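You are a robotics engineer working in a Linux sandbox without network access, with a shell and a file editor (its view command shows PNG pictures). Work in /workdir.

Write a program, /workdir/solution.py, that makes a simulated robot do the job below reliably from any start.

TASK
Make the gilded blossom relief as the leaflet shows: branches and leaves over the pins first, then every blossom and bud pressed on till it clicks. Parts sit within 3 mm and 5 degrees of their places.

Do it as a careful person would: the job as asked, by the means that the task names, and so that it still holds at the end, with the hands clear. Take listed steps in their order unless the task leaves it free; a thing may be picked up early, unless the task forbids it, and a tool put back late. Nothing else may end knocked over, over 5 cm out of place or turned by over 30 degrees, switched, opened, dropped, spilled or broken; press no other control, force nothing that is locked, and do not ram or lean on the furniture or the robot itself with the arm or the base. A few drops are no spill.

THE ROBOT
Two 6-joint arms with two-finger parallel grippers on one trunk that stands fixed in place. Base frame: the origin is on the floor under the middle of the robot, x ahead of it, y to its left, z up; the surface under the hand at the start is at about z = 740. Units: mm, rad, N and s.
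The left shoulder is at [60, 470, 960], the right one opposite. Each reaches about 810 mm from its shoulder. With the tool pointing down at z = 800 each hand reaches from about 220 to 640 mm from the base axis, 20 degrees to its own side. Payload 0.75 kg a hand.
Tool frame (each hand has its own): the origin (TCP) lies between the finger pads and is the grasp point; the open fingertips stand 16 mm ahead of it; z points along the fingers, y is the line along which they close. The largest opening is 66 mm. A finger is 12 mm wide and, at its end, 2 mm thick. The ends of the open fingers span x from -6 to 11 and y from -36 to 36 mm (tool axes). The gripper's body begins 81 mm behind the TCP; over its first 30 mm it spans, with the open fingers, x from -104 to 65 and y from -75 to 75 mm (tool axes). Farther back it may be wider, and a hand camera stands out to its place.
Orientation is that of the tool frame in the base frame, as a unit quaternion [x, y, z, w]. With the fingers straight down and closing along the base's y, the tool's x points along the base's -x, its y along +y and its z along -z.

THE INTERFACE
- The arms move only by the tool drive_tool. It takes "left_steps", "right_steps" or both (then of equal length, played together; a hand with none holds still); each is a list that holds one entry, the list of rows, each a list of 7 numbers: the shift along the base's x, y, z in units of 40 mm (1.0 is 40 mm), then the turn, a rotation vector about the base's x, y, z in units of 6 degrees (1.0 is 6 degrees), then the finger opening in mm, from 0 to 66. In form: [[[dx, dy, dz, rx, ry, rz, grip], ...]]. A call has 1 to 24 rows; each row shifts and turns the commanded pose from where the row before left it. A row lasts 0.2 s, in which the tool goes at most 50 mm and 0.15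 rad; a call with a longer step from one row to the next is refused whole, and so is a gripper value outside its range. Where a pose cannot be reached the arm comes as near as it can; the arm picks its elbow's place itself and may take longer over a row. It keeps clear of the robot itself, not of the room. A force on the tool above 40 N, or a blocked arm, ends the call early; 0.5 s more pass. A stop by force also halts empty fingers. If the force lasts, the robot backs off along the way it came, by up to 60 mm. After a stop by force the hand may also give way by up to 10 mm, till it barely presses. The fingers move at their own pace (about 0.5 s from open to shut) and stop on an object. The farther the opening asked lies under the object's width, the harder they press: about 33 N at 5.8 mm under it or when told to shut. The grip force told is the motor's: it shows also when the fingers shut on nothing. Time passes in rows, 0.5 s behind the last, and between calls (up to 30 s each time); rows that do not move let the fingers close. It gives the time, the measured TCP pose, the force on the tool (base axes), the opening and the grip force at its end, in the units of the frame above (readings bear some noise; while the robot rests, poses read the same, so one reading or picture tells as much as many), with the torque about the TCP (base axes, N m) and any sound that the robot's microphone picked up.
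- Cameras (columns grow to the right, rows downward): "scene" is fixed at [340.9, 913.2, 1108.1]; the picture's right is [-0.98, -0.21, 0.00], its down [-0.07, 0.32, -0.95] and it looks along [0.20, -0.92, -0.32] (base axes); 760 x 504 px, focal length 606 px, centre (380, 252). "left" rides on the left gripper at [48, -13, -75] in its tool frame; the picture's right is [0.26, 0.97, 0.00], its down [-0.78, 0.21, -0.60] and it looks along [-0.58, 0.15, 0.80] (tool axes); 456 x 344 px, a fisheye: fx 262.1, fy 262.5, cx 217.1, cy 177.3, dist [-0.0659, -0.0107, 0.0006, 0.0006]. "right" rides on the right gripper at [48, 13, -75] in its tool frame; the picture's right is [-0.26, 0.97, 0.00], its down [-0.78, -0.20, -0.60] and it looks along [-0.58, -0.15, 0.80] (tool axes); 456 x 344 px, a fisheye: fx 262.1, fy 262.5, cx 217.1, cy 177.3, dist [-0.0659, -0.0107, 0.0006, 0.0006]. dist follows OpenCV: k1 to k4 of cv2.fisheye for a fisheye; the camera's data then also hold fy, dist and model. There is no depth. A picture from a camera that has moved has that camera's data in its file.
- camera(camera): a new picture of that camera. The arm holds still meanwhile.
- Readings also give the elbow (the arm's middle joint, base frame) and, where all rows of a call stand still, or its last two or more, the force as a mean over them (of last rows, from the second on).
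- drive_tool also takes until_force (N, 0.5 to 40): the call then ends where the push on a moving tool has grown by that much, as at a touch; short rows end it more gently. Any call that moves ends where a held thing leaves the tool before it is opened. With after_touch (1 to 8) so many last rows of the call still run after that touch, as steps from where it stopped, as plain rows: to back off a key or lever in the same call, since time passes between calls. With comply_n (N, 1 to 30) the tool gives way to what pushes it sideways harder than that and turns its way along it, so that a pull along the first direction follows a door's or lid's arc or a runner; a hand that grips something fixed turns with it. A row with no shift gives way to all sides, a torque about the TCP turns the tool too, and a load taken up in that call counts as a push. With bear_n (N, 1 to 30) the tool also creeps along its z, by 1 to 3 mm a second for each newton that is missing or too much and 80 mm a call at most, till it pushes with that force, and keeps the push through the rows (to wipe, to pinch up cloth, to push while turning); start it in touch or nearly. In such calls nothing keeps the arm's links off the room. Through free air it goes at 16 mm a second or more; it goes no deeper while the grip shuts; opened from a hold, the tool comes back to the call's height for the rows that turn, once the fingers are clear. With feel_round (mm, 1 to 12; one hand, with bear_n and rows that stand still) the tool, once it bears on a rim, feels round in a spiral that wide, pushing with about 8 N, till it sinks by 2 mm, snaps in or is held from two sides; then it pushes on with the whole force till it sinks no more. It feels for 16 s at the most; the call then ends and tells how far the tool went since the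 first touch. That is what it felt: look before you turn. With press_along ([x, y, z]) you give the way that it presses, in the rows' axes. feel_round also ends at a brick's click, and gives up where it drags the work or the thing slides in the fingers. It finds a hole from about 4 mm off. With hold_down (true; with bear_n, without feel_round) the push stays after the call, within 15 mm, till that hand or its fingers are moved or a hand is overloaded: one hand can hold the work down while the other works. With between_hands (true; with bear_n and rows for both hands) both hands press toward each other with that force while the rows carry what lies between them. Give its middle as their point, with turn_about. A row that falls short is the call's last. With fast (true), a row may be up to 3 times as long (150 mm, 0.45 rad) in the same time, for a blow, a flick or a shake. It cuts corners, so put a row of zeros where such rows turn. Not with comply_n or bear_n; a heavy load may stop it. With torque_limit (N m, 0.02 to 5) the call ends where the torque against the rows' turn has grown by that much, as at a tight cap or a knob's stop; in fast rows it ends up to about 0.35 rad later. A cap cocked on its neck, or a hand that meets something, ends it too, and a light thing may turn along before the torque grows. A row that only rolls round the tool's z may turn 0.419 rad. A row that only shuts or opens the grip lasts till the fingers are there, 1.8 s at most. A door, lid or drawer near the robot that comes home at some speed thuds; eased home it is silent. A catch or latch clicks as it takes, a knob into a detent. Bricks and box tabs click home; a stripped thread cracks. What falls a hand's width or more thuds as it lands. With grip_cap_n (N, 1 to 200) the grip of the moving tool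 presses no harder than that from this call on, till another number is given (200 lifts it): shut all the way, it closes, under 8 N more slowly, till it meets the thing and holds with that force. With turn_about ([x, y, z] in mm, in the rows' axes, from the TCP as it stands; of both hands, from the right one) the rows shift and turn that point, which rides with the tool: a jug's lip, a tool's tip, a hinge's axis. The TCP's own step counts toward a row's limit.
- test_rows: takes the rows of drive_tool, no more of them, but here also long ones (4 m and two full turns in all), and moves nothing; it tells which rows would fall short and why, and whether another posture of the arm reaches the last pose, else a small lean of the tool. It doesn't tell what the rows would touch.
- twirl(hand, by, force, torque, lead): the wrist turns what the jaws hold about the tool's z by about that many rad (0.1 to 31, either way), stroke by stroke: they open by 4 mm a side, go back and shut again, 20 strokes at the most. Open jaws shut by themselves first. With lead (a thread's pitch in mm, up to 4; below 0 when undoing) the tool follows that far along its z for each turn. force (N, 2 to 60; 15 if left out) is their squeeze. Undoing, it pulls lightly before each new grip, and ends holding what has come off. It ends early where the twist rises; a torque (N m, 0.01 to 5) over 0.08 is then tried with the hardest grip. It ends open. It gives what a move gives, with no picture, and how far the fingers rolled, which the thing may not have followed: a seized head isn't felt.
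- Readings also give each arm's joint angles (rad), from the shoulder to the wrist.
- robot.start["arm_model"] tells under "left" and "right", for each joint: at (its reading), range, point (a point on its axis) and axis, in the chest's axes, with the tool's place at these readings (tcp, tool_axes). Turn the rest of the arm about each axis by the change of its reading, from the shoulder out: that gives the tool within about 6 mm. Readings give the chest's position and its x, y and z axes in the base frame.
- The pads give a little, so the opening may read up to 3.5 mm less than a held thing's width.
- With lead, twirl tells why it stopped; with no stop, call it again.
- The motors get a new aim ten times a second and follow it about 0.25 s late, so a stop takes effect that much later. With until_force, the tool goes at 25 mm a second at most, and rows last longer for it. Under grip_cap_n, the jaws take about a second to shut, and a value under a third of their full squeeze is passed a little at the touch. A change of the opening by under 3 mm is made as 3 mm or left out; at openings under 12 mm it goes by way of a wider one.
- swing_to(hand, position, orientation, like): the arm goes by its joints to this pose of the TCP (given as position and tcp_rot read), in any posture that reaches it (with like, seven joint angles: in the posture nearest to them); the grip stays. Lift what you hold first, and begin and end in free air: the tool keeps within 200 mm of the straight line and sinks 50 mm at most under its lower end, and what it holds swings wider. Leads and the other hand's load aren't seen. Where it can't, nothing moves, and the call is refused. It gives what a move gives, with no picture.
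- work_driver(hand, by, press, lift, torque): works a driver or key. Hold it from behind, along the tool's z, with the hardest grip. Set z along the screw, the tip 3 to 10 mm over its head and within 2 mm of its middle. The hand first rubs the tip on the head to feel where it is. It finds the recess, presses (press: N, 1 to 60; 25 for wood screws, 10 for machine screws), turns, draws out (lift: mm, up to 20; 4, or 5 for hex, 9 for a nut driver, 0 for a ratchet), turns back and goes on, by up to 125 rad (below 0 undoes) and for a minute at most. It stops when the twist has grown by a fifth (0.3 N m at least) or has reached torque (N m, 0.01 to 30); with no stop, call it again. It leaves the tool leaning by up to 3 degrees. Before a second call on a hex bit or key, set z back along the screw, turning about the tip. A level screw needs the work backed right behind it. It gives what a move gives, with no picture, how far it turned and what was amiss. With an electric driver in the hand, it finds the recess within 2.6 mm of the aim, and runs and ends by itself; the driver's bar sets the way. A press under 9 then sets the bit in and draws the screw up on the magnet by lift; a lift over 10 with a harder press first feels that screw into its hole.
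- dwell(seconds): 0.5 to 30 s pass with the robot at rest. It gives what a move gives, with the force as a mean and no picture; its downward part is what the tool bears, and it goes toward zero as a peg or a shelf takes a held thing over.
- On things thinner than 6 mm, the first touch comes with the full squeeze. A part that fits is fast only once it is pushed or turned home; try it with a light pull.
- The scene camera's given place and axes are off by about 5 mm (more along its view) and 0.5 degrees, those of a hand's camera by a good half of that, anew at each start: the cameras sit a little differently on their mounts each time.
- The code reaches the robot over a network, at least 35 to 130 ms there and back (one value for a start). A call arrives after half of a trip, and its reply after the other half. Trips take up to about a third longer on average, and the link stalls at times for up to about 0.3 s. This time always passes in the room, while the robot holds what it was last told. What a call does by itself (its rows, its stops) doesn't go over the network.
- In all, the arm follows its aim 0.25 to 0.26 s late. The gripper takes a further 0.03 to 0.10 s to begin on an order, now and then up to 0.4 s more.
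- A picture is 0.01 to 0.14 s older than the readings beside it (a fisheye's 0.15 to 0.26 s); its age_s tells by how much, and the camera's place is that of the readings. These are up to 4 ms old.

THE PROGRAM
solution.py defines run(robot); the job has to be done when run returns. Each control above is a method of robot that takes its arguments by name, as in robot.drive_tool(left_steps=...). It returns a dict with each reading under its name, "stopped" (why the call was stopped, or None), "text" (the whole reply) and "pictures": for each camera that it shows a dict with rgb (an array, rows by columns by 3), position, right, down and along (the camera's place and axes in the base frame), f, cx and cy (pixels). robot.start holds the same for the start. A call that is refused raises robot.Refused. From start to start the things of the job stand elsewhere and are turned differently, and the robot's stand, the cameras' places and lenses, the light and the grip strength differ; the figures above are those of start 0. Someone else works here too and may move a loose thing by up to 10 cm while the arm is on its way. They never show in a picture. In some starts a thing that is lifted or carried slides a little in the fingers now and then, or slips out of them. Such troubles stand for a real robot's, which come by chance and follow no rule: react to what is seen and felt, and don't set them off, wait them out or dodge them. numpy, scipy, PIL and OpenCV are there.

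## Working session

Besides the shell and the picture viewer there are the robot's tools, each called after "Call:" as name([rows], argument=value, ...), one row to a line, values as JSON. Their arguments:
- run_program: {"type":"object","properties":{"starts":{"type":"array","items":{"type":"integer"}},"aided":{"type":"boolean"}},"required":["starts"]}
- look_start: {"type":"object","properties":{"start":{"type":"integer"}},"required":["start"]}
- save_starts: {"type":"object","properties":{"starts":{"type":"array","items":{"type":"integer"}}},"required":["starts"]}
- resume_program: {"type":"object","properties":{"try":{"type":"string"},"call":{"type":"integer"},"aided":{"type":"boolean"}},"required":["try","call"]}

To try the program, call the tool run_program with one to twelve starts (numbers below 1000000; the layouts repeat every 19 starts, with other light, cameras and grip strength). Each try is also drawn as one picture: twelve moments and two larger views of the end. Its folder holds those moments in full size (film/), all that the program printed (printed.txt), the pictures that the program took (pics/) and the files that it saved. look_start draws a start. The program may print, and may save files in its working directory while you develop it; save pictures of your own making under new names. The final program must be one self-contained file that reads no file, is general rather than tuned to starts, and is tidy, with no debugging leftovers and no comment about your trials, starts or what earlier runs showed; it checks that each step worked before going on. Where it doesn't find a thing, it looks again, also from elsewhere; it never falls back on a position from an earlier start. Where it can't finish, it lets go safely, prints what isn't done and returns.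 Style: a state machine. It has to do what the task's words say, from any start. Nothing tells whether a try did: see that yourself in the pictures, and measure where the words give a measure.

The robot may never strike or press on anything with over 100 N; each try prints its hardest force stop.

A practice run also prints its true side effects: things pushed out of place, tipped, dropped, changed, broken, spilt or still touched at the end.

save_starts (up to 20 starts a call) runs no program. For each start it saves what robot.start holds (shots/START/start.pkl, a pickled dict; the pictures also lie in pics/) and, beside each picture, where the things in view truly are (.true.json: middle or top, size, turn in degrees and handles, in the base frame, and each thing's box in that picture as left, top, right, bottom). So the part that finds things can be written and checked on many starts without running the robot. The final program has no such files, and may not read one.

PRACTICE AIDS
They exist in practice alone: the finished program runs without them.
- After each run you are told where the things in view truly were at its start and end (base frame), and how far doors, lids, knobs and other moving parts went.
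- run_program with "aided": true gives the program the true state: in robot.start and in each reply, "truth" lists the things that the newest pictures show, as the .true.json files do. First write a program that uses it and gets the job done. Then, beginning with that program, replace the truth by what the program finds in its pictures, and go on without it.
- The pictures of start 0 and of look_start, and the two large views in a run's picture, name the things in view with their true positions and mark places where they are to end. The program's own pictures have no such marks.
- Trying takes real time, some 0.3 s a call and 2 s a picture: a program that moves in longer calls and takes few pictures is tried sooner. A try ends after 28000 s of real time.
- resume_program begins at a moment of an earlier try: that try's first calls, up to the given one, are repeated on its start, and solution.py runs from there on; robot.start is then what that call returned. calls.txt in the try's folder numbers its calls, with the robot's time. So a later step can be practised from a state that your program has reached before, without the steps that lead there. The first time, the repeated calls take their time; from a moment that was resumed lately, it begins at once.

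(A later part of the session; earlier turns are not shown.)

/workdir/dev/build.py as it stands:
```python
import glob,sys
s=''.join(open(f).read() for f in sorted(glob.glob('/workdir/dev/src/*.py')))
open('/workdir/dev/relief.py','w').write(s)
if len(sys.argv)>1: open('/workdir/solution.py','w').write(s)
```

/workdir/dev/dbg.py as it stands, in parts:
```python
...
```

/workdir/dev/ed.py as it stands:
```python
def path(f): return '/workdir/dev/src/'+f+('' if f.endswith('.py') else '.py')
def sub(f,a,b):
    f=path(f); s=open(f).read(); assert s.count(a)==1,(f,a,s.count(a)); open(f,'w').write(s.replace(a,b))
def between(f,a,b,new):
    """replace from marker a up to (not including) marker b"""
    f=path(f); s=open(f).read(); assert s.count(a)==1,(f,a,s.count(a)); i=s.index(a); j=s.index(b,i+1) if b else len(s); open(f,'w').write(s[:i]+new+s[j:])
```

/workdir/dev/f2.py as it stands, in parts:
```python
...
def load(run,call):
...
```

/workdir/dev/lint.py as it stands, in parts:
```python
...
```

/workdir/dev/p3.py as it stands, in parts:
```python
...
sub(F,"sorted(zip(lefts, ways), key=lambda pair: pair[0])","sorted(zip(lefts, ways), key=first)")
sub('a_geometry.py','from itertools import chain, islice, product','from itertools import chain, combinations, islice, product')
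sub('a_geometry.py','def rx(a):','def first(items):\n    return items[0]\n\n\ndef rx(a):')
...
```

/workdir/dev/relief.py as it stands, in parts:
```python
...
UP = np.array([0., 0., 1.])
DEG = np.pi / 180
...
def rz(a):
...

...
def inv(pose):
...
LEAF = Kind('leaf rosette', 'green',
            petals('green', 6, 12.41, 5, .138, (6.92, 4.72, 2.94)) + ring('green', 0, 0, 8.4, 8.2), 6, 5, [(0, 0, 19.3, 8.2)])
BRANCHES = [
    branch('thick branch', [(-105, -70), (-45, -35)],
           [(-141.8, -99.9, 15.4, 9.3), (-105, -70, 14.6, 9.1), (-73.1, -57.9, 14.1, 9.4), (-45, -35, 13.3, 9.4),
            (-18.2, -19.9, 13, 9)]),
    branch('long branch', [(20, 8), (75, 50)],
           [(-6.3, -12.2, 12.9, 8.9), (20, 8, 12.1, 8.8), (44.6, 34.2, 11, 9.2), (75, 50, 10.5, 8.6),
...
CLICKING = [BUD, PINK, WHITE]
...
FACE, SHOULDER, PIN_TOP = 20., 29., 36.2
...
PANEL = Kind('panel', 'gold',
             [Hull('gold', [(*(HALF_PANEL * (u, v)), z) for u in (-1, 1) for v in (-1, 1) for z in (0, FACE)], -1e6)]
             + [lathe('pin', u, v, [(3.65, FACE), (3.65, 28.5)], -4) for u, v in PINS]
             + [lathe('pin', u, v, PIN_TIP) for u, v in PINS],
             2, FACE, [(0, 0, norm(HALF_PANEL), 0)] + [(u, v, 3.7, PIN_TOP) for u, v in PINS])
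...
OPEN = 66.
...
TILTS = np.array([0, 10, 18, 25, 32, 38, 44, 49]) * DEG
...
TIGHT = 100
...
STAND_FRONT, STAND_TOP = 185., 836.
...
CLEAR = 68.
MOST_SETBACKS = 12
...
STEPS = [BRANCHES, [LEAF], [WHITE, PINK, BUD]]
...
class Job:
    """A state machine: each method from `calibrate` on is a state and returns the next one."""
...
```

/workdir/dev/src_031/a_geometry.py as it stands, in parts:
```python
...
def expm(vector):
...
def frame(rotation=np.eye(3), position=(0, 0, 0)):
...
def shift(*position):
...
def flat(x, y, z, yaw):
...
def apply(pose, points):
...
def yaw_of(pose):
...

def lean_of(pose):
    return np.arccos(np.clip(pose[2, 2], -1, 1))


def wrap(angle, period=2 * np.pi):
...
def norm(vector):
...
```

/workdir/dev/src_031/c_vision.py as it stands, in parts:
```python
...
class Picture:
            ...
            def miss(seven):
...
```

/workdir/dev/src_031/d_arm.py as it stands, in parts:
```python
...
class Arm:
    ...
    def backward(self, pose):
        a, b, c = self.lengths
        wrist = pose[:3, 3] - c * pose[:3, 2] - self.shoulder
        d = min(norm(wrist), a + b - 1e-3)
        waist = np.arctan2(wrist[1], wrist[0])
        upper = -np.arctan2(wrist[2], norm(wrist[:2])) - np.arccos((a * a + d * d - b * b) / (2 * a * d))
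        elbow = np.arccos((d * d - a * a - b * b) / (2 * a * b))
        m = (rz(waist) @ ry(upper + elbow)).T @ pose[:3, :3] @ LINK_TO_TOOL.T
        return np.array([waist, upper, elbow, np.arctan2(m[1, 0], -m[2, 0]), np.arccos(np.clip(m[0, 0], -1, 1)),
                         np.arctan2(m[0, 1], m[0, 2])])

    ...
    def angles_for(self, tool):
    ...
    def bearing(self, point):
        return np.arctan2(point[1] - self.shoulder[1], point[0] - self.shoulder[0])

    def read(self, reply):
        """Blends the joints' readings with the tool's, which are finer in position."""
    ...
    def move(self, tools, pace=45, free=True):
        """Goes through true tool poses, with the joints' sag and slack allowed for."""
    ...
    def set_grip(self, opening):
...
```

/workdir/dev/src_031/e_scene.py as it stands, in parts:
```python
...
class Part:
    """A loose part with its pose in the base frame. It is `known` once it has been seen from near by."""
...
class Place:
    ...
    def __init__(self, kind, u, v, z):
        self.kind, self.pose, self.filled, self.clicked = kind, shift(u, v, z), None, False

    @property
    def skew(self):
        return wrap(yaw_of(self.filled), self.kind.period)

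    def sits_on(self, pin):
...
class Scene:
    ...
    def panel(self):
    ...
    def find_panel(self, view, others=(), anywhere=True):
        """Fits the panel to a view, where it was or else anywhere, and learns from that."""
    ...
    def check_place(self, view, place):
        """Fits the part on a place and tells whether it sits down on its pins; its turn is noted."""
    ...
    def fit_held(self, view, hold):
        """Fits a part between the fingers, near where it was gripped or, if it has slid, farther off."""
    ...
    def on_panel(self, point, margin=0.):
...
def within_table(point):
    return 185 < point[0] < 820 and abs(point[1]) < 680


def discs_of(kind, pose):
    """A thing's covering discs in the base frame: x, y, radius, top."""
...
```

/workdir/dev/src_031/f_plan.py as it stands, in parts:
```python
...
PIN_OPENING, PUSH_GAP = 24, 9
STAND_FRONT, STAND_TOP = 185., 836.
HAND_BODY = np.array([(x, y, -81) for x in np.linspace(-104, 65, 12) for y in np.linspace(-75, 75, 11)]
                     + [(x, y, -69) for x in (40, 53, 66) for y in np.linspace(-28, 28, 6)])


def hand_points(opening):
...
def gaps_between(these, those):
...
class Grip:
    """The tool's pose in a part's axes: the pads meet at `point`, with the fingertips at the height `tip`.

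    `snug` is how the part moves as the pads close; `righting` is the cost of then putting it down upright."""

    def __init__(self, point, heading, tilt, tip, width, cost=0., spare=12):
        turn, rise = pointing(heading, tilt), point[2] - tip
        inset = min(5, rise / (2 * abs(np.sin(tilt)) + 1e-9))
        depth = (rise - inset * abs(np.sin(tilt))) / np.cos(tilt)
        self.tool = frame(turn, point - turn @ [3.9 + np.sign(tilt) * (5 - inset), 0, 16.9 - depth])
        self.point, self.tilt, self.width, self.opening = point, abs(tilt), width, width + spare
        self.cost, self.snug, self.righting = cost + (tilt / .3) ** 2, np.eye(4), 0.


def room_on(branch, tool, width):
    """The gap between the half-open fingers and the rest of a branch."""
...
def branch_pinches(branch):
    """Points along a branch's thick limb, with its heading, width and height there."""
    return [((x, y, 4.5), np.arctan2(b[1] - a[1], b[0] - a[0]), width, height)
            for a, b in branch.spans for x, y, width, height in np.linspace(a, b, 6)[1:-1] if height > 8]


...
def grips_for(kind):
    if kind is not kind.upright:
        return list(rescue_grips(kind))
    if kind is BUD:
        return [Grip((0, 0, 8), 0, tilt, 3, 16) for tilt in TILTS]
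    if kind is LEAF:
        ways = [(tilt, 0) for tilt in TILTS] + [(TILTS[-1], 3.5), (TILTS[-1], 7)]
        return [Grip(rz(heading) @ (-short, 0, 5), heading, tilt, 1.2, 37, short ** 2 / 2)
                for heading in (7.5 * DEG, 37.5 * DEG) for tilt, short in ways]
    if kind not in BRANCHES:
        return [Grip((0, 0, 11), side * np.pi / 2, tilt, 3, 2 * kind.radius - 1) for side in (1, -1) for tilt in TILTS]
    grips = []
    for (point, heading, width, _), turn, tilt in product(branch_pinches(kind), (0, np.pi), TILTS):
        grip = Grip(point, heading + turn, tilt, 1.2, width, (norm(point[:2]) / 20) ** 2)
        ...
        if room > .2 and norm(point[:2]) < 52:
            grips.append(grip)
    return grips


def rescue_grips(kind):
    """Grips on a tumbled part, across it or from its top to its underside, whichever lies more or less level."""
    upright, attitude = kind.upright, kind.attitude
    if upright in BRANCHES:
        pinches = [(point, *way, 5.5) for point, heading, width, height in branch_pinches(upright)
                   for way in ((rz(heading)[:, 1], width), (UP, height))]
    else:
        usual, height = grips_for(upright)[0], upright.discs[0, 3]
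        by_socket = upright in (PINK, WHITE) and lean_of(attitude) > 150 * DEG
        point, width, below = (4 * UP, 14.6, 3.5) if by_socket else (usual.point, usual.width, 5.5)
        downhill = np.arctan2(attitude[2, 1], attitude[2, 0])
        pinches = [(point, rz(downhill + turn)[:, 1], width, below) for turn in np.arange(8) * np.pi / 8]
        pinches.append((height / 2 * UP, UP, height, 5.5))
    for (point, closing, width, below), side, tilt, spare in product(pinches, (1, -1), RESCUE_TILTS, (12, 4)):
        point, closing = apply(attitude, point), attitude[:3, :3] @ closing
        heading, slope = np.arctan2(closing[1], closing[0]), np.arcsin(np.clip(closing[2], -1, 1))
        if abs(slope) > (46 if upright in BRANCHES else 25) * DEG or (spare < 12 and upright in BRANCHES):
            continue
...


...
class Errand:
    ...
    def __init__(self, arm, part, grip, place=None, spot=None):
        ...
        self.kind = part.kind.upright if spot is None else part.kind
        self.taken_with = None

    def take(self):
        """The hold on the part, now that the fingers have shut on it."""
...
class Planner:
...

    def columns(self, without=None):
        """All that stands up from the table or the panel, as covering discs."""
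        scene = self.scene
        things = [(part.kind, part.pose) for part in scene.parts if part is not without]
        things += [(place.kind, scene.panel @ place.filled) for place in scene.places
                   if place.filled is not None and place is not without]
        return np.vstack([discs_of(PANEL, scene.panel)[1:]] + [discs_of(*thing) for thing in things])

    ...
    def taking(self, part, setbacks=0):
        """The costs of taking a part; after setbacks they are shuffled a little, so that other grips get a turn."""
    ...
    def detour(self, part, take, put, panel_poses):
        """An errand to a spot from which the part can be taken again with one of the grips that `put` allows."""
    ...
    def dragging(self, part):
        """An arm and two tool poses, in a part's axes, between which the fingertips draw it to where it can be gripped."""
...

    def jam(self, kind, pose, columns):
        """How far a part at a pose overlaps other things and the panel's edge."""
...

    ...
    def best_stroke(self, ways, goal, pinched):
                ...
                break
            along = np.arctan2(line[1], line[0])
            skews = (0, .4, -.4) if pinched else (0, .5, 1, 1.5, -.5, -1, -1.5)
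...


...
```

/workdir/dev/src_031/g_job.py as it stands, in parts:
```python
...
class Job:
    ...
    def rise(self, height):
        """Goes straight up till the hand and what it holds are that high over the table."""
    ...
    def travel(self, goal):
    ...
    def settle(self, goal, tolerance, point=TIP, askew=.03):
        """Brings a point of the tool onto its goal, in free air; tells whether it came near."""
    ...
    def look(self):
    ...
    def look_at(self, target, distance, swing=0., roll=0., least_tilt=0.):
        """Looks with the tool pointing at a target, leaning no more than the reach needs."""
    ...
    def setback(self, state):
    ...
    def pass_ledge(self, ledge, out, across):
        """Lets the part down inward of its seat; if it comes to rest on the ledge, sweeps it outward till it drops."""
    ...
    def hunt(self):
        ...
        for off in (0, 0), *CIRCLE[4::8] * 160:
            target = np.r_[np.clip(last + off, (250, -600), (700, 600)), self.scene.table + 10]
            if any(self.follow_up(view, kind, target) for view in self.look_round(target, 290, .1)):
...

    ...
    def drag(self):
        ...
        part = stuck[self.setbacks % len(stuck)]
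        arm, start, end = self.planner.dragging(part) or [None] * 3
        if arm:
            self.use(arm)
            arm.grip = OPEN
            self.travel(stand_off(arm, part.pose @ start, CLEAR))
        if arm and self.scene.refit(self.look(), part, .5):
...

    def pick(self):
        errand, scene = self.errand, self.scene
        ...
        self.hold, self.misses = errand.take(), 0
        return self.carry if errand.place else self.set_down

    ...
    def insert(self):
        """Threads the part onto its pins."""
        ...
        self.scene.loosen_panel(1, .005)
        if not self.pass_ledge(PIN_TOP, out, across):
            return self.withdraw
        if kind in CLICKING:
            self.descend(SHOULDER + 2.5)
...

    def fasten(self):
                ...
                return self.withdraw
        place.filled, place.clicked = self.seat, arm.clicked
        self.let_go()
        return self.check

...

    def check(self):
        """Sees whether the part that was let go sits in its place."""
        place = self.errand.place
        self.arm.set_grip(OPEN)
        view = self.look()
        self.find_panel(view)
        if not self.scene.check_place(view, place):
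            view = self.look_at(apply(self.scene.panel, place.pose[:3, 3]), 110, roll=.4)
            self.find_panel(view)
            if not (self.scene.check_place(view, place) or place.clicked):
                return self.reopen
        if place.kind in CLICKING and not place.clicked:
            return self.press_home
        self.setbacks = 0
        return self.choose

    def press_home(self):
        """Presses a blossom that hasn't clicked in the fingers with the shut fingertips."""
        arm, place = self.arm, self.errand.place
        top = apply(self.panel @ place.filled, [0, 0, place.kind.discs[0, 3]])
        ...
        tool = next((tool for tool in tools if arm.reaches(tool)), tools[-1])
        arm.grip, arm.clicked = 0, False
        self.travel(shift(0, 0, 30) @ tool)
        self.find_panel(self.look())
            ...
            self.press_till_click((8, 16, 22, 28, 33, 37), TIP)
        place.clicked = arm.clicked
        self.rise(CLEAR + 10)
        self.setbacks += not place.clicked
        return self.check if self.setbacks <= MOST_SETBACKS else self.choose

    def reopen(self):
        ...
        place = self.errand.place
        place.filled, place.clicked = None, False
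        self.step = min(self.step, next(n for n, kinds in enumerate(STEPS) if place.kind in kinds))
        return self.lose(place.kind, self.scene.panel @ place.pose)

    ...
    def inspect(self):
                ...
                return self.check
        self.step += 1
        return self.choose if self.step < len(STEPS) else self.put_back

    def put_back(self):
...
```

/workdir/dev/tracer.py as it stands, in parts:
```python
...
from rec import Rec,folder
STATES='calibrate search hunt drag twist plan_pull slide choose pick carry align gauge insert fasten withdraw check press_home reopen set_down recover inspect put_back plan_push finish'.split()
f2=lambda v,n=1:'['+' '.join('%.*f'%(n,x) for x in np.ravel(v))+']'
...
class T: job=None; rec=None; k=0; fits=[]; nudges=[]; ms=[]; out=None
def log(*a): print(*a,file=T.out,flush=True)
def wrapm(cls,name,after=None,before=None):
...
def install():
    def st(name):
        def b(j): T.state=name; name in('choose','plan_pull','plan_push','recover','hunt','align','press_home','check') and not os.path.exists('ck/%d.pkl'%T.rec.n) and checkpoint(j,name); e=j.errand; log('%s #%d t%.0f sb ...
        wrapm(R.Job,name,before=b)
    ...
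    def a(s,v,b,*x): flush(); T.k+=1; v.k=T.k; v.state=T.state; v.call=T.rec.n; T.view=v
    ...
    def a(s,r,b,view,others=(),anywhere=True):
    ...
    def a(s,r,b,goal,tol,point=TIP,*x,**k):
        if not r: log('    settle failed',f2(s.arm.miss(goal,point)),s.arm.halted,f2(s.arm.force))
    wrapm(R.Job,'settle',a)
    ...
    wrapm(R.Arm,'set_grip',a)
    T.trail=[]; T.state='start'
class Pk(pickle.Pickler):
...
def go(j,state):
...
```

```bash
cd /workdir/dev; python3 - <<'E'
from ed import *
sub('e_scene',"return 185 < point[0] < 820 and","return 185 < point[0] < 900 and")
sub('e_scene',"""        self.kind, self.pose, self.filled, self.clicked = kind, shift(u, v, z), None, False

    @property
    def skew(self):
        return wrap(yaw_of(self.filled), self.kind.period)
""","""        self.kind, self.pose = kind, shift(u, v, z)
        self.filled, self.clicked, self.presses = None, False, 0
""")
sub('a_geometry','''def lean_of(pose):''','''def heading_of(vector):
    return np.arctan2(vector[1], vector[0])


def lean_of(pose):''')
sub('f_plan',"""STAND_FRONT, STAND_TOP = 185., 836.
""","""STAND_FRONT, STAND_TOP = 185., 836.
LEAFLET_ZONE = np.array([(820, y, 90, 900) for y in range(-200, 201, 50)])
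RAKE = BRANCHES[3]
EASY_REACH, FAR_REACH = 670, 700
""")
sub('f_plan',"""    `snug` is how the part moves as the pads close; `righting` is the cost of then putting it down upright.\"\"\"
""","""    `snug` is how the part moves as the pads close; `righting` is the cost of then putting it down upright.
    `raking` is the part's pose when it is about to push a thing at the origin along x.\"\"\"
""")
sub('f_plan',"self.cost, self.snug, self.righting = cost + (tilt / .3) ** 2, np.eye(4), 0.","self.cost, self.snug, self.righting, self.raking = cost + (tilt / .3) ** 2, np.eye(4), 0., None")
sub('f_plan',"np.arctan2(b[1] - a[1], b[0] - a[0]), width, height)","heading_of(b - a), width, height)")
sub('f_plan',"""            grips.append(grip)
    return grips

""","""            grips.append(grip)
    return grips + list(rake_grips()) * (kind is RAKE)


def rake_grips():
    \"\"\"Grips on either end of the bent branch. Its other end then dips to the table and pushes with its hollow side.\"\"\"
    for (handle, blade), tilt in product(permutations([RAKE.spans[0], RAKE.spans[3][::-1]]), TILTS[4:]):
        x, y, width, _ = .75 * handle[0] + .25 * handle[1]
        grip = Grip((x, y, 4.5), heading_of(handle[1] - handle[0]), tilt, 1.2, width, TIGHT)
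        inward = rz(heading_of(blade[1] - blade[0]))
        hollow = inward[:, 1] * np.sign(inward[1, 1])
        level = inv(flat(*blade[0][:2] + (20 * inward[:, 0] + 38 * hollow)[:2], 0, heading_of(hollow)))
        arm = apply(level, [x, y, 0])
        grip.raking = frame(expm(np.cross(arm, UP) * 7 / (arm @ arm)), -2 * UP) @ level
        yield grip

""")
sub('f_plan',"""        self.taken_with = None

""","""        self.taken_with = self.far_part = None

""")
sub('f_plan',"""    def jam(self, kind, pose, columns):""","""    def sweep(self, arm, grip, far_part, columns):
        \"\"\"The cost of raking a part in with a grip on the branch, and the part's poses on the way.\"\"\"
        ways, (x, y) = [], far_part.pose[:2, 3]
        for turn in np.arange(-.9, 1, .1):
            length = 15 + min((norm([x, y] - arm.shoulder[:2]) - EASY_REACH) / np.cos(turn), 150)
            start = flat(x, y, self.scene.table, arm.bearing((x, y)) + np.pi + turn)
            way = [start @ shift(step, 0, 0) for step in np.linspace(0, length, 4)]
            cost = (turn / .3) ** 2
            for pose in way:
                cost += self.cost(arm, pose @ grip.raking @ grip.tool, grip, columns) / 4
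                cost += sum(self.jam(*thing, np.vstack([columns, LEAFLET_ZONE])) / 4
                            for thing in ((RAKE, pose @ grip.raking), (far_part.kind, pose)))
            ways.append((cost, way))
        return min(ways, key=first)

    def raking(self, branch, far_part, setbacks):
        \"\"\"An errand that takes the branch by one end to rake a far part in, or else lays it where that can be done.\"\"\"
        columns, take = self.columns(branch, far_part), self.taking(branch, setbacks)
        put = np.array([[np.inf if grip.raking is None else self.sweep(arm, grip, far_part, columns)[0]
                         for grip in grips_for(RAKE)] for arm in self.arms])
        if self.scene.on_panel(branch.pose[:3, 3]) or not (take + put).min() < TIGHT + put.min() + 40:
            return self.detour(branch, take, put, [self.scene.panel])
        errand = self.errand(branch, take + put)
        errand.far_part = far_part
        return errand

    def jam(self, kind, pose, columns):""")
sub('f_plan',"""    def columns(self, without=None):""","""    def columns(self, *without):""")
sub('f_plan',"for part in scene.parts if part is not without]","for part in scene.parts if part not in without]")
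sub('f_plan',"if place.filled is not None and place is not without]\n        return np.vstack([discs_of(PANEL","if place.filled is not None and place not in without]\n        return np.vstack([discs_of(PANEL")
sub('f_plan',"heading, slope = np.arctan2(closing[1], closing[0]), np.arcsin","heading, slope = heading_of(closing), np.arcsin")
sub('f_plan',"downhill = np.arctan2(attitude[2, 1], attitude[2, 0])","downhill = heading_of(attitude[2])")
sub('f_plan',"along = np.arctan2(line[1], line[0])","along = heading_of(line)")
sub('d_arm',"waist = np.arctan2(wrist[1], wrist[0])","waist = heading_of(wrist)")
sub('d_arm',"return np.arctan2(point[1] - self.shoulder[1], point[0] - self.shoulder[0])","return heading_of(point[:2] - self.shoulder[:2])")

sub('g_job',"np.clip(last + off, (250, -600), (700, 600))","np.clip(last + off, (250, -600), (780, 600))")
sub('g_job',"""        arm, start, end = self.planner.dragging(part) or [None] * 3
""","""        arm, start, end = self.planner.dragging(part) or [None] * 3
        far = min(norm(part.pose[:2, 3] - arm.shoulder[:2]) for arm in self.arms) > FAR_REACH
        if far and part.kind.upright is LEAF and (arm is None or self.setbacks > 3):
            return self.plan_rake(part)
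""")
sub('g_job',"""    def pick(self):""","""    def plan_rake(self, far_part):
        \"\"\"A rosette beyond the fingers' reach is raked in with a branch, which comes off its pins for that.\"\"\"
        scene = self.scene
        for place in scene.places:
            if place.kind is RAKE and place.filled is not None:
                scene.parts.append(Part(RAKE, scene.panel @ place.filled, True))
                place.filled = None
        for branch in [part for part in scene.parts if part.kind is RAKE]:
            self.errand = self.planner.raking(branch, far_part, self.setbacks)
            if self.errand:
                return self.pick
        return self.setback(self.choose)

    def rake(self):
        \"\"\"Lays the branch's free end behind the far part and draws that in.\"\"\"
        arm, grip, part = self.arm, self.errand.grip, self.errand.far_part
        way = self.planner.sweep(arm, grip, part, self.planner.columns(part))[1]
        self.travel(shift(0, 0, CLEAR) @ way[0] @ grip.raking @ inv(self.hold.pose))
        self.scene.fit_held(self.look(), self.hold)
        tools = [pose @ grip.raking @ inv(self.hold.pose) for pose in way]
        if self.settle(shift(0, 0, 20) @ tools[0], 2.5):
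            arm.move(tools, 5, free=False)
            part.pose, part.known = way[-1] @ shift(-15, 0, 0) @ inv(way[0]) @ part.pose, False
        return self.setback(self.set_down)

    def pick(self):""")
sub('g_job',"return self.carry if errand.place else self.set_down","return self.carry if errand.place else self.rake if errand.far_part else self.set_down")
sub('g_job',"""        self.step += 1
        return self.choose if self.step < len(STEPS) else self.put_back
""","""        unfilled = {place.kind for place in scene.places if place.filled is None}
        self.step = next((step for step, kinds in enumerate(STEPS) if unfilled & set(kinds)), None)
        return self.put_back if self.step is None else self.choose
""")
# late snaps
sub('g_job',"        place.filled, place.clicked = self.seat, arm.clicked\n","        place.filled = self.seat\n")
sub('g_job',"""        if not self.pass_ledge(PIN_TOP, out, across):
            return self.withdraw
""","""        if not (self.pass_ledge(PIN_TOP, out, across) or self.arm.clicked):
            return self.withdraw
""")
between('g_job',"    def check(self):","    def press_home(self):",'''    def check(self):
        """Sees whether the part that was let go sits in its place, and whether it has been heard to click."""
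        arm, place = self.arm, self.errand.place
        arm.set_grip(OPEN)
        view = self.look()
        self.find_panel(view)
        seated = self.scene.check_place(view, place)
        if not seated:
            view = self.look_at(apply(self.scene.panel, place.pose[:3, 3]), 110, roll=.4)
            self.find_panel(view)
            seated = self.scene.check_place(view, place)
        place.clicked, arm.clicked = place.clicked or (arm.clicked and place.kind in CLICKING), False
        if place.clicked or (seated and place.kind not in CLICKING):
            self.setbacks = 0
            return self.choose
        place.presses += 1
        return self.press_home if seated and place.presses % 4 else self.reopen

''')
sub('g_job',"        arm.grip, arm.clicked = 0, False\n","        arm.grip = 0\n")
sub('g_job',"""        place.clicked = arm.clicked
        self.rise(CLEAR + 10)
        self.setbacks += not place.clicked
        return self.check if self.setbacks <= MOST_SETBACKS else self.choose
""","""        self.rise(CLEAR + 10)
        return self.check
""")
sub('g_job',"""        place.filled, place.clicked = None, False
        self.step = min(""","""        place.filled = None
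        self.step = min(""")
E
sed -i "s/STATES='calibrate search hunt drag twist/STATES='calibrate search hunt drag rake/" tracer.py
python3 build.py; python3 lint.py; cat > g1.py <<'E'
from f2 import *
import time
j,name=load('032_start50',332); print(name,[p.kind.name for p in j.scene.parts if p.kind is LEAF])
sc,pl=j.scene,j.planner
for g in grips_for(RAKE):
    if g.raking is not None: print(round(g.tilt/DEG),f2(g.point),'room %.1f'%room_on(RAKE,g.tool,g.width),f2(apply(g.raking,g.point)),f2(apply(g.raking,np.c_[RAKE.discs[:,:2],0*RAKE.discs[:,0]])[:,2].min()), 'gap',gaps_between(discs_of(RAKE,g.raking),discs_of(LEAF,np.eye(4))).min().round(1))
sc.parts=[p for p in sc.parts if p.kind is not LEAF]
place=sc.places[3]; br=Part(RAKE,sc.panel@place.filled,True); place.filled=None; sc.parts.append(br)
for xy in (837,367),(860,420),(820,310),(800,480),(790,250),(770,170):
    far=Part(LEAF,flat(*xy,sc.table,0)); sc.parts.append(far); t=time.time()
    cols=pl.columns(br,far); arm=j.arms[0]
    print(xy,round(norm(np.array(xy)-arm.shoulder[:2])))
    for g in grips_for(RAKE):
        if g.raking is not None:
            c,w=pl.sweep(arm,g,far,cols); print('   ',round(g.tilt/DEG),f2(g.point[:2],0),'%.1f'%c,'dir %.0f'%(yaw_of(w[0])/DEG),f2(w[-1][:2,3],0),f2(arm.angles_for(w[0]@g.raking@g.tool),2))
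    e=pl.raking(br,far,0); print('  ',e and (e.arm.side,e.grip.point,e.grip.tilt/DEG,f2(e.spot[:2,3]),yaw_of(e.spot)/DEG),'%.1fs'%(time.time()-t))
    if e:
        old=br.pose; br.pose=e.spot; e=pl.raking(br,far,0); print('   then',e.arm.side,e.grip.point,e.grip.tilt/DEG,e.far_part is not None); br.pose=old
    sc.parts.remove(far)
E
python3 g1.py
```

```text
undefined set()
unused ['_', '__str__']
attrs? ['as_matrix', 'as_rotvec', 'default_rng', 'drive_tool', 'from_matrix', 'from_quat', 'uniform']
long lines 19 lines 2099
hunt ['leaf rosette', 'leaf rosette']
32 [-63.3 12.6 4.5] room 0.9 [9.6 113.6 9.5] [-3.4] gap 12.9
38 [-63.3 12.6 4.5] room 0.9 [9.6 113.6 9.5] [-3.4] gap 12.9
44 [-63.3 12.6 4.5] room 0.9 [9.6 113.6 9.5] [-3.4] gap 12.9
49 [-63.3 12.6 4.5] room 0.9 [9.6 113.6 9.5] [-3.4] gap 12.9
32 [68.4 18.3 4.5] room 0.9 [24.8 -104.8 9.5] [-3.8] gap 12.1
38 [68.4 18.3 4.5] room 0.9 [24.8 -104.8 9.5] [-3.8] gap 12.1
44 [68.4 18.3 4.5] room 0.9 [24.8 -104.8 9.5] [-3.8] gap 12.1
49 [68.4 18.3 4.5] room 0.9 [24.8 -104.8 9.5] [-3.8] gap 12.1
(837, 367) 783
    32 [-63 13] inf dir 121 [752 509] [-0.18 -0.17 0.42 -0.15 0.82 0.14]
    38 [-63 13] 11.8 dir 121 [752 509] [-0.18 -0.26 0.65 -0.22 0.59 0.21]
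    44 [-63 13] 63.5 dir 121 [752 509] [-0.18 -0.31 0.80 -0.35 0.39 0.34]
    49 [-63 13] inf dir 121 [752 509] [-0.18 -0.34 0.90 -0.59 0.25 0.58]
    32 [68 18] 14.3 dir -136 [718 252] [-0.09 -0.19 0.45 0.14 0.82 -0.29]
    38 [68 18] 13.9 dir -136 [718 252] [-0.10 -0.27 0.67 0.22 0.59 -0.37]
    44 [68 18] 15.5 dir -136 [718 252] [-0.10 -0.32 0.82 0.36 0.40 -0.51]
    49 [68 18] 93.1 dir -136 [718 252] [-0.10 -0.34 0.91 0.63 0.26 -0.77]
   ('left', (np.float64(-10.24839062497815), np.float64(2.9288565041468972), 4.5), np.float64(18.0), '[335.0 175.0]', np.float64(5.253944251726719)) 2.4s
   then left (np.float64(68.44889378448879), np.float64(18.252009857845415), 4.5) 32.0 True
(860, 420) 801
    32 [-63 13] inf dir 125 [766 555] [-0.11 0.03 0.00 -0.13 1.03 0.11]
    38 [-63 13] inf dir 125 [766 555] [-0.11 -0.15 0.43 -0.19 0.70 0.17]
    44 [-63 13] 13.4 dir 125 [766 555] [-0.11 -0.23 0.64 -0.29 0.47 0.28]
    49 [-63 13] 65.5 dir 125 [766 555] [-0.10 -0.27 0.75 -0.46 0.31 0.45]
    32 [68 18] inf dir 125 [766 555] [0.16 0.02 0.00 -0.52 1.63 1.76]
    38 [68 18] 12.5 dir -132 [750 297] [-0.03 -0.17 0.45 0.19 0.70 -0.33]
    44 [68 18] 13.1 dir -132 [750 297] [-0.03 -0.24 0.65 0.30 0.48 -0.45]
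    49 [68 18] 65.0 dir -132 [750 297] [-0.04 -0.28 0.77 0.49 0.33 -0.63]
   ('left', (np.float64(-10.24839062497815), np.float64(2.9288565041468972), 4.5), np.float64(18.0), '[335.0 175.0]', np.float64(5.253944251726719)) 2.3s
   then left (np.float64(68.44889378448879), np.float64(18.252009857845415), 4.5) 38.0 True
(820, 310) 776
    32 [-63 13] 19.3 dir 122 [732 450] [-0.29 -0.18 0.44 -0.07 0.80 -0.04]
    38 [-63 13] 20.6 dir 117 [746 458] [-0.26 -0.30 0.72 -0.23 0.55 0.22]
    44 [-63 13] 72.7 dir 117 [746 458] [-0.25 -0.34 0.86 -0.37 0.36 0.36]
    49 [-63 13] inf dir 117 [746 458] [-0.25 -0.36 0.95 -0.66 0.22 0.65]
    32 [68 18] 25.5 dir -146 [683 218] [-0.13 -0.21 0.50 0.06 0.78 -0.11]
    38 [68 18] 35.6 dir -140 [693 205] [-0.17 -0.31 0.74 0.23 0.56 -0.38]
    44 [68 18] 37.6 dir -140 [693 205] [-0.18 -0.35 0.87 0.39 0.37 -0.54]
    49 [68 18] 37.0 dir -169 [692 285] [0.02 -0.16 0.53 -0.69 0.57 0.94]
   ('left', (np.float64(-10.24839062497815), np.float64(2.9288565041468972), 4.5), np.float64(18.0), '[335.0 175.0]', np.float64(5.253944251726719)) 2.3s
   then left (np.float64(68.44889378448879), np.float64(18.252009857845415), 4.5) 32.0 True
(800, 480) 740
    32 [-63 13] 5.7 dir 152 [716 524] [-0.16 -0.21 0.50 0.20 0.80 -0.57]
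    38 [-63 13] 5.5 dir 158 [716 514] [-0.20 -0.20 0.52 0.39 0.73 -0.83]
    44 [-63 13] 6.2 dir 158 [716 514] [-0.22 -0.25 0.67 0.60 0.58 -1.04]
    49 [-63 13] 6.6 dir 164 [716 505] [-0.26 -0.18 0.57 0.79 0.65 -1.29]
    32 [68 18] 4.9 dir -151 [718 434] [0.18 -0.27 0.62 -0.22 0.75 0.44]
    38 [68 18] 4.7 dir -156 [717 444] [0.22 -0.27 0.66 -0.43 0.67 0.73]
    44 [68 18] 5.2 dir -162 [716 453] [0.27 -0.23 0.63 -0.67 0.66 1.03]
    49 [68 18] 6.1 dir -162 [716 453] [0.28 -0.25 0.72 -0.88 0.59 1.24]
   ('left', (np.float64(-10.24839062497815), np.float64(2.9288565041468972), 4.5), np.float64(18.0), '[335.0 175.0]', np.float64(5.253944251726719)) 2.2s
   then left (np.float64(68.44889378448879), np.float64(18.252009857845415), 4.5) 32.0 True
(790, 250) 762
    32 [-63 13] 47.6 dir 117 [722 381] [-0.38 -0.27 0.62 -0.07 0.71 -0.03]
    38 [-63 13] 48.5 dir 112 [730 402] [-0.34 -0.36 0.84 -0.26 0.49 0.25]
    44 [-63 13] 101.2 dir 112 [730 402] [-0.34 -0.39 0.97 -0.43 0.31 0.42]
    49 [-63 13] 81.3 dir 140 [701 323] [-0.53 -0.17 0.54 0.70 0.57 -1.11]
    32 [68 18] 61.1 dir -145 [656 157] [-0.25 -0.31 0.70 0.16 0.70 -0.32]
    38 [68 18] 61.8 dir -145 [656 157] [-0.26 -0.36 0.86 0.26 0.50 -0.41]
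    44 [68 18] 87.3 dir -174 [676 238] [-0.07 -0.20 0.57 -0.55 0.62 0.83]
    49 [68 18] 63.7 dir -174 [676 238] [-0.06 -0.24 0.68 -0.78 0.51 1.05]
   ('left', (np.float64(-10.24839062497815), np.float64(2.9288565041468972), 4.5), np.float64(18.0), '[335.0 175.0]', np.float64(5.253944251726719)) 2.2s
   then left (np.float64(68.44889378448879), np.float64(18.252009857845415), 4.5) 32.0 True
(770, 170) 770
    32 [-63 13] 72.7 dir 111 [712 318] [-0.49 -0.22 0.52 -0.07 0.76 -0.04]
    38 [-63 13] 75.4 dir 106 [726 329] [-0.45 -0.32 0.77 -0.24 0.53 0.23]
    44 [-63 13] 122.4 dir 128 [689 271] [-0.59 -0.18 0.52 0.42 0.58 -0.77]
    49 [-63 13] inf dir 106 [726 329] [-0.44 -0.38 0.99 -0.72 0.21 0.71]
    32 [68 18] 56.0 dir -157 [623 108] [-0.33 -0.25 0.57 0.06 0.75 -0.12]
    38 [68 18] 57.5 dir -151 [625 91] [-0.36 -0.33 0.79 0.24 0.53 -0.39]
    44 [68 18] 108.9 dir -174 [641 157] [-0.21 -0.24 0.64 -0.46 0.53 0.66]
    49 [68 18] 60.0 dir -180 [646 170] [-0.17 -0.19 0.60 -0.72 0.54 0.99]
   ('left', (np.float64(-10.24839062497815), np.float64(2.9288565041468972), 4.5), np.float64(18.0), '[335.0 175.0]', np.float64(5.253944251726719)) 2.2s
   then left (np.float64(68.44889378448879), np.float64(18.252009857845415), 4.5) 32.0 True
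```

```bash
cd /workdir/dev; cat > ../solution.py <<'E'
import sys; sys.path.insert(0,'/workdir/dev')
import tracer
from tracer import *
def setup(j):
    for p in j.scene.places: p.presses=0
    choose=R.Job.choose
    def ch(s):
        if s.step==2: return s.finish
        return choose(s)
    R.Job.choose=ch
    go(j,'hunt')
def run(robot): tracer.run(robot,setup,resume=('032_start50',332))
E
python3 - <<'E'
s=open('/workdir/dev/tracer.py').read()
s=s.replace("""        if not r: log('    settle failed'""","""        if T.state=='rake': log('    rake settle',f2(s.arm.miss(goal,point)),f2(s.arm.force))
        if not r: log('    settle failed'""")
s=s.replace("    T.trail=[]; T.state='start'","""    def a(s,r,b,tools,*x,**k):
        if T.state in('rake',): log('    move end',f2(s.miss(tools[-1])),f2(s.force),s.halted,'w%.1f'%s.opening)
    wrapm(R.Arm,'move',a)
    T.trail=[]; T.state='start'""")
s=s.replace("name in('choose','plan_pull',","name in('choose','rake','plan_pull',")
open('/workdir/dev/tracer.py','w').write(s)
E
```

```text
(no output)
```

Call:
resume_program(try="032_start50", call=332, aided=true)

```text
start 50: the program ran to its end; ended at 980 s after 404 calls; force stops 0; side effects: none; picture: runs/033_start50/film.png
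truly, at the start (base frame, mm): gilded panel middle [542.0, 21.0, 758.0], turned -92.0 degrees; thick branch middle [396.0, 304.0, 744.0], turned -130.0 degrees; long branch middle [631.0, 309.0, 744.0], turned -115.0 degrees; forked branch middle [594.0, 466.0, 744.0], turned -81.0 degrees; bent branch middle [512.0, 306.0, 744.0], turned -91.0 degrees; leaf rosette middle [699.0, 138.0, 744.0], turned -87.0 degrees; leaf rosette middle [760.0, 298.0, 744.0], turned -42.0 degrees; leaf rosette middle [750.0, 387.0, 744.0], turned -57.0 degrees; white blossom middle [449.0, -211.0, 747.0], turned -91.0 degrees; white blossom middle [388.0, -171.0, 747.0], turned -83.0 degrees; white blossom middle [587.0, -338.0, 747.0], turned -32.0 degrees; white blossom middle [515.0, -382.0, 747.0], turned 5.0 degrees; white blossom middle [642.0, -225.0, 747.0], turned 36.0 degrees; pink blossom middle [444.0, -314.0, 747.0], turned 40.0 degrees; pink blossom middle [461.0, -371.0, 747.0], turned 102.0 degrees; pink blossom middle [571.0, -182.0, 747.0], turned 96.0 degrees
truly, at the end (base frame, mm): gilded panel middle [351.0, -38.0, 758.0], turned -96.0 degrees; thick branch middle [299.0, 49.0, 764.0], turned -95.0 degrees; long branch middle [384.0, -104.0, 764.0], turned -96.0 degrees; forked branch middle [385.0, 37.0, 764.0], turned -95.0 degrees; bent branch middle [304.0, -94.0, 764.0], turned -95.0 degrees; leaf rosette middle [269.0, 10.0, 764.0], turned 145.0 degrees; leaf rosette middle [413.0, -23.0, 764.0], turned 145.0 degrees; leaf rosette middle [343.0, -123.0, 764.0], turned -155.0 degrees; white blossom middle [436.0, -249.0, 747.0], turned -94.0 degrees; white blossom middle [511.0, -299.0, 747.0], turned -103.0 degrees; white blossom middle [587.0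, -338.0, 747.0], turned -32.0 degrees; white blossom middle [515.0, -382.0, 747.0], turned 5.0 degrees; white blossom middle [642.0, -225.0, 747.0], turned 36.0 degrees; pink blossom middle [444.0, -314.0, 747.0], turned 40.0 degrees; pink blossom middle [461.0, -371.0, 747.0], turned 102.0 degrees; pink blossom middle [512.0, -448.0, 747.0], turned 70.0 degrees
Not done, as None: bud at (-20, 60), bud at (85, 0), bud at (-40, -87), pink blossom at (-125, 36), pink blossom at (-88, -5), pink blossom at (20, 8), pink blossom at (30, 85), pink blossom at (90, -50), white blossom at (-105, -70), white blossom at (-75, 55), white blossom at (-45, -35), white blossom at (25, -55), white blossom at (75, 50).
calls 736 views 132 clock 979.5 cpu 38 wall 442
```

```bash
cd /workdir/dev; cut -c1-190 ../runs/033_start50/trace.txt | grep -v "panel False" | head -170
```

```text
HUNT #332 t422 sb1
  v61 fallen1 leaf rosette: 0.78 47 [823 372 13] lean 70 | 0.76 44 [835 365 3] lean 1
  v63 fallen2 leaf rosette: 0.92 185 [839 365 1] lean 3 | 0.69 151 [840 365 9] lean 175
  ADDED leaf rosette [839 365 746] lean 3 floor 0.0  TRUE [837 367 744] tilt 0
PLAN_PULL #343 t440 sb1
CHOOSE #343 t440 sb1
PICK #343 t440 sb1 left leaf rosette [699 137 741] tilt 44 -> [460 250]
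  v64 refit True 0.96 129 [0.3 0.2 2.4 2.8 0.1 -1.0]
  v65 refit True 0.94 165 [0.2 0.2 -0.1 -2.0 -0.7 -0.6]
    shut 33.2
SET_DOWN #354 t456 sb1
  v66 held 0.76 130 w33.2* [-0.8 -0.4 1.6 -2.6 1.6 2.9]
    F[-7 1 3] F[7 -0 9]
  v67 refit True 0.81 112 [0.2 0.1 -1.6 3.0 -1.6 -0.4]
PLAN_PULL #370 t477 sb1
CHOOSE #370 t477 sb1
PICK #370 t477 sb1 left leaf rosette [458 247 740] tilt 0 -> leaf rosette at (-40, -87)
  v68 refit True 0.96 194 [0.0 -0.0 0.3 -2.4 0.8 0.5]
  v69 refit True 0.94 241 [-0.1 -0.1 0.1 0.2 0.8 0.0]
    shut 33.2
CARRY #382 t493 sb1
ALIGN #384 t496 sb1
  v70 held 0.90 249 w33.2 [0.0 0.1 -0.0 0.2 -1.0 -0.2]
  v71 held 0.93 261 w33.2 [-0.5 0.2 0.0 -0.1 -0.2 0.3]
INSERT #391 t501 sb1
FASTEN #401 t511 sb1
  v72 held 0.93 252 w33.2 [-0.2 -0.2 -0.1 -0.0 0.0 -0.1]
    [-1.1 0.0 39.4] [-1.2 0.1 36.5]F-1 [-1.3 -0.1 33.6]F0 [-1.9 0.1 31.1]F0 [-1.6 0.0 29.5]F2 [-1.2 0.2 26.8]F2 [-0.9 -0.4 24.7]F2 [0.4 0.1 21.5]F2 [0.1 0.1 20.4]F5 end[0.4 0.0 20.3]
CHECK #406 t516 sb1
  v73 check leaf rosette at (-40, -87) True 0.95 222 [-0.6 0.0 0.0 -0.0 0.0 0.2]
CHOOSE #409 t517 sb0
PICK #409 t517 sb0 left leaf rosette [760 295 741] tilt 44 -> [510 375]
  v74 refit True 0.94 120 [0.1 0.3 -0.3 2.9 -0.0 -0.9]
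  v75 refit True 0.91 157 [-0.2 0.2 0.0 -0.7 0.8 0.5]
    shut 35.6
SET_DOWN #419 t531 sb0
  v76 held 0.66 120 w35.6* [-0.2 -0.6 0.4 -1.2 0.9 0.5]
    F[1 0 2] F[-8 -0 5]
  v77 refit True 0.86 115 [0.1 0.2 -0.2 2.9 0.2 -0.3]
PLAN_PULL #435 t553 sb0
CHOOSE #435 t553 sb0
PICK #435 t553 sb0 left leaf rosette [510 372 740] tilt 18 -> leaf rosette at (-20, 60)
  v78 refit True 0.95 165 [-0.1 0.0 0.4 -3.3 1.1 -0.2]
  v79 refit True 0.88 195 [-0.1 -0.1 -0.2 -0.3 0.7 0.2]
    shut 33.2
CARRY #446 t569 sb0
ALIGN #448 t573 sb0
  v80 held 0.83 188 w33.2 [0.2 -0.3 -0.4 1.4 -1.0 0.1]
  v81 held 0.83 186 w33.2 [-0.0 -0.2 -0.0 0.0 0.0 -0.0]
INSERT #453 t576 sb0
FASTEN #465 t588 sb0
  v82 held 0.86 187 w33.2 [-0.2 -0.1 0.1 0.1 -0.4 0.5]
    [-0.3 1.8 43.0] [-1.2 -0.4 41.8] [-1.1 -0.4 39.0] [-0.3 0.6 37.3]F3 [0.1 0.6 36.2]F1 [-1.6 0.8 32.5]F3 [-1.7 0.1 30.3]F1 [-0.5 -0.4 28.3]F3 [-0.2 -0.5 26.7]F1 [-0.2 -0.5 25.6]F1 [-0.4 0.
CHECK #470 t592 sb0
  v83 check leaf rosette at (-20, 60) True 0.94 205 [-0.0 -0.2 0.4 -0.2 -0.2 0.3]
CHOOSE #473 t594 sb0
DRAG #476 t597 sb0
PICK #476 t597 sb0 left bent branch [294 -92 760] tilt 18 -> [335 175]
  v85 refit True 0.94 334 [0.0 -0.3 0.4 0.4 -0.0 -0.4]
  v86 refit True 0.89 370 [0.1 -0.2 -0.0 0.2 0.4 -0.3]
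    shut 10.0
SET_DOWN #487 t610 sb0
  v87 held 0.96 359 w10.0 [0.2 0.1 0.1 -0.8 -0.4 0.3]
    F[0 -0 2] F[0 1 5]
  v88 refit True 0.74 280 [0.1 -0.1 0.2 0.8 0.7 -0.6]
PLAN_PULL #503 t631 sb0
CHOOSE #503 t631 sb0
DRAG #506 t635 sb0
PICK #506 t635 sb0 left bent branch [336 176 740] tilt 38 -> upright
  v90 refit True 0.96 241 [-0.0 0.3 -0.1 -1.0 -2.1 0.4]
  v91 refit True 0.95 139 [-0.3 0.4 -0.0 0.7 0.6 0.3]
    shut 7.2
RAKE #516 t652 sb0
    move end [1.6 -0.9 2.3] [4.8 -1.7 -3.6] False w7.2
    move end [-0.6 -0.4 1.1] [-7.0 -0.2 1.2] False w7.2
  v92 held 0.87 60 w7.2* [-0.3 1.7 -0.5 -4.7 -3.9 -0.7]
    move end [0.6 0.8 1.4] [-4.0 0.8 2.2] False w7.2
    rake settle [0.6 0.8 1.4] [-4.0 0.8 2.2]
    move end [0.1 0.9 1.0] [8.0 -3.1 -5.2] False w7.2
SET_DOWN #524 t673 sb1
  v93 held 0.69 47 w7.2* [0.4 2.0 -0.1 0.5 0.7 2.1]
    F[-7 3 1] F[-4 2 3]
  v94 refit True 0.95 251 [0.0 0.2 0.6 3.0 0.8 0.5]
PLAN_PULL #540 t696 sb1
CHOOSE #540 t696 sb1
PICK #540 t696 sb1 left leaf rosette [731 261 740] tilt 38 -> [260 200]
  v95 refit False 0.00 0 [0.0 0.0 0.0 0.0 0.0 0.0]
HUNT #544 t704 sb2
  v96 fallen1 leaf rosette: 0.83 19 [784 339 19] lean 74 | 0.77 17 [800 336 18] lean 175
  v98 fallen2 leaf rosette: 0.81 156 [806 335 2] lean 1 | 0.63 121 [806 335 13] lean 178
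  ADDED leaf rosette [806 335 747] lean 1 floor 0.0  TRUE [805 337 744] tilt 0
PLAN_PULL #555 t722 sb2
CHOOSE #555 t722 sb2
  v99 panel True 0.94 818 [349.7 -39.2 740.3 -95.8] [-0.2 0.1 -0.1 -0.4 -2.6 -0.8] 
DRAG #559 t730 sb2
  v100 refit True 0.93 65 [0.0 -0.1 0.0 -2.1 2.9 -0.1]
HUNT #569 t750 sb3
  v101 fallen1 leaf rosette: 0.86 63 [809 333 0] lean 1 | 0.76 58 [806 335 15] lean 98
  v103 fallen2 leaf rosette: 0.90 200 [809 335 -0] lean 2 | 0.61 146 [806 336 11] lean 175
  ADDED leaf rosette [809 335 745] lean 2 floor 0.0  TRUE [806 337 744] tilt 0
PLAN_PULL #580 t766 sb3
CHOOSE #580 t766 sb3
  v104 panel True 0.92 803 [350.1 -37.5 740.3 -95.7] [0.3 -0.2 0.1 -1.2 1.9 2.6] 
DRAG #584 t774 sb3
  v105 refit True 0.86 24 [0.0 -0.0 0.3 -1.0 2.6 -0.3]
HUNT #591 t790 sb4
  v106 fallen1 leaf rosette: 0.85 62 [809 333 5] lean 2 | 0.74 55 [809 332 15] lean 98
  v108 fallen2 leaf rosette: 0.91 201 [809 334 1] lean 2 | 0.64 144 [808 335 12] lean 178
  ADDED leaf rosette [809 334 746] lean 2 floor 0.0  TRUE [806 337 744] tilt 0
PLAN_PULL #602 t808 sb4
CHOOSE #602 t808 sb4
  v109 panel True 0.92 787 [351.7 -38.1 740.3 -95.7] [0.0 0.1 -0.0 -0.0 2.0 -0.3] 
DRAG #606 t817 sb4
PICK #606 t817 sb4 left bent branch [388 176 741] tilt 32 -> upright
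  v110 refit True 0.96 260 [0.0 -0.1 0.2 0.6 0.6 -0.3]
  v111 refit True 0.95 168 [-0.3 0.3 0.0 0.3 0.1 0.1]
    shut 7.2
RAKE #616 t833 sb4
    move end [-2.3 0.3 0.1] [3.5 -2.4 -2.9] False w7.2
    move end [0.5 -1.8 2.3] [-6.4 0.3 2.0] False w7.2
  v112 held 0.95 79 w7.2 [-0.4 0.4 -0.0 -1.4 -2.2 -0.8]
    move end [0.1 0.7 0.2] [-2.5 0.7 2.7] False w7.2
    rake settle [0.1 0.7 0.2] [-2.5 0.7 2.7]
    move end [0.8 1.0 2.5] [8.0 -1.6 -4.2] False w7.2
SET_DOWN #624 t850 sb5
  v113 held 0.69 51 w7.2* [0.5 0.5 -0.0 0.3 0.3 0.3]
    F[-6 2 2] F[-6 4 3]
  v114 refit True 0.93 256 [0.1 0.2 1.2 1.9 1.3 0.2]
PLAN_PULL #641 t872 sb5
CHOOSE #641 t872 sb5
PICK #641 t872 sb5 left leaf rosette [709 289 740] tilt 25 -> leaf rosette at (85, 0)
  v115 refit True 0.92 151 [0.1 0.1 -20.3 -0.8 4.1 -0.3]
  v116 refit True 0.89 194 [0.0 0.1 0.2 -0.5 -0.8 0.5]
    shut 33.2
CARRY #651 t886 sb5
ALIGN #653 t893 sb5
  v117 held 0.78 170 w33.2 [-0.3 -0.0 -0.0 -1.9 0.1 0.2]
  v118 held 0.79 169 w33.2 [0.1 -0.1 0.1 0.1 -0.1 -0.1]
INSERT #658 t896 sb5
FASTEN #672 t911 sb5
  v119 held 0.84 171 w33.2 [-0.0 0.3 -0.4 0.0 0.0 0.0]
    [-1.6 0.3 40.6] [-0.6 0.7 39.7] [-0.7 0.7 39.6] [-0.7 0.7 38.4] [-0.4 -0.5 40.1] [0.2 -0.3 39.7]F1 [-1.0 -0.5 36.0]F-0 [-0.9 -0.4 34.2]F2 [-1.3 -0.2 30.7]F2 [-1.5 0.1 29.1]F2 [-1.0 0.2 2
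CHECK #677 t915 sb5
  v120 check leaf rosette at (85, 0) True 0.96 206 [-0.1 -0.0 -0.2 0.2 0.2 0.1]
CHOOSE #680 t916 sb0
INSPECT #680 t916 sb0
  v121 check leaf rosette at (85, 0) False 0.00 0 [0.0 -0.0 0.0 0.0 0.0 0.0]
  v121 check leaf rosette at (-40, -87) False 0.44 37 [-0.2 0.2 -0.0 0.6 0.1 -0.2]
  v122 check leaf rosette at (-40, -87) False 0.00 0 [0.0 0.0 0.0 0.0 0.0 0.0]
CHOOSE #689 t926 sb0
PICK #689 t926 sb0 left bent branch [387 177 740] tilt 18 -> bent branch at (58, -52)
  v124 refit True 0.77 281 [0.0 -0.2 0.1 0.3 2.5 -0.5]
  v125 refit True 0.72 303 [0.1 -0.2 -0.1 1.0 -0.8 -0.4]
    shut 9.6
CARRY #698 t937 sb0
ALIGN #701 t944 sb0
  v126 held 0.92 316 w9.6 [-0.3 -0.3 -0.0 1.2 -1.7 0.9]
  v127 held 0.84 284 w9.6 [-0.0 -0.1 -0.0 -0.0 -0.0 0.0]
INSERT #707 t948 sb0
FASTEN #718 t959 sb0
  v128 held 0.90 321 w9.6 [0.1 -0.5 -0.1 -0.1 -0.1 0.1]
    [-1.7 -0.5 41.2] [-0.8 -0.4 39.7] [-0.3 1.6 37.4]F1 [-0.7 1.7 35.1]F0 [0.0 0.6 34.1]F3 [-0.8 -0.4 31.9]F2 [-1.4 -0.4 28.9]F4 [-0.4 0.2 26.4]F2 [-0.3 0.3 25.1]F2 [-0.2 0.2 22.3]F2 [-0.3 -
CHECK #723 t963 sb0
  v129 check bent branch at (58, -52) True 0.96 360 [0.4 -0.6 0.0 0.4 0.2 -1.0]
CHOOSE #726 t966 sb0
INSPECT #726 t966 sb0
  v130 check leaf rosette at (85, 0) False 0.00 0 [0.0 -0.0 0.0 0.0 0.0 0.0]
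  v130 check leaf rosette at (-40, -87) False 0.42 36 [-0.4 0.4 0.5 0.6 0.1 0.1]
  v131 check leaf rosette at (-40, -87) False 0.00 0 [0.0 0.0 0.0 0.0 0.0 0.0]
FINISH #735 t975 sb0
```

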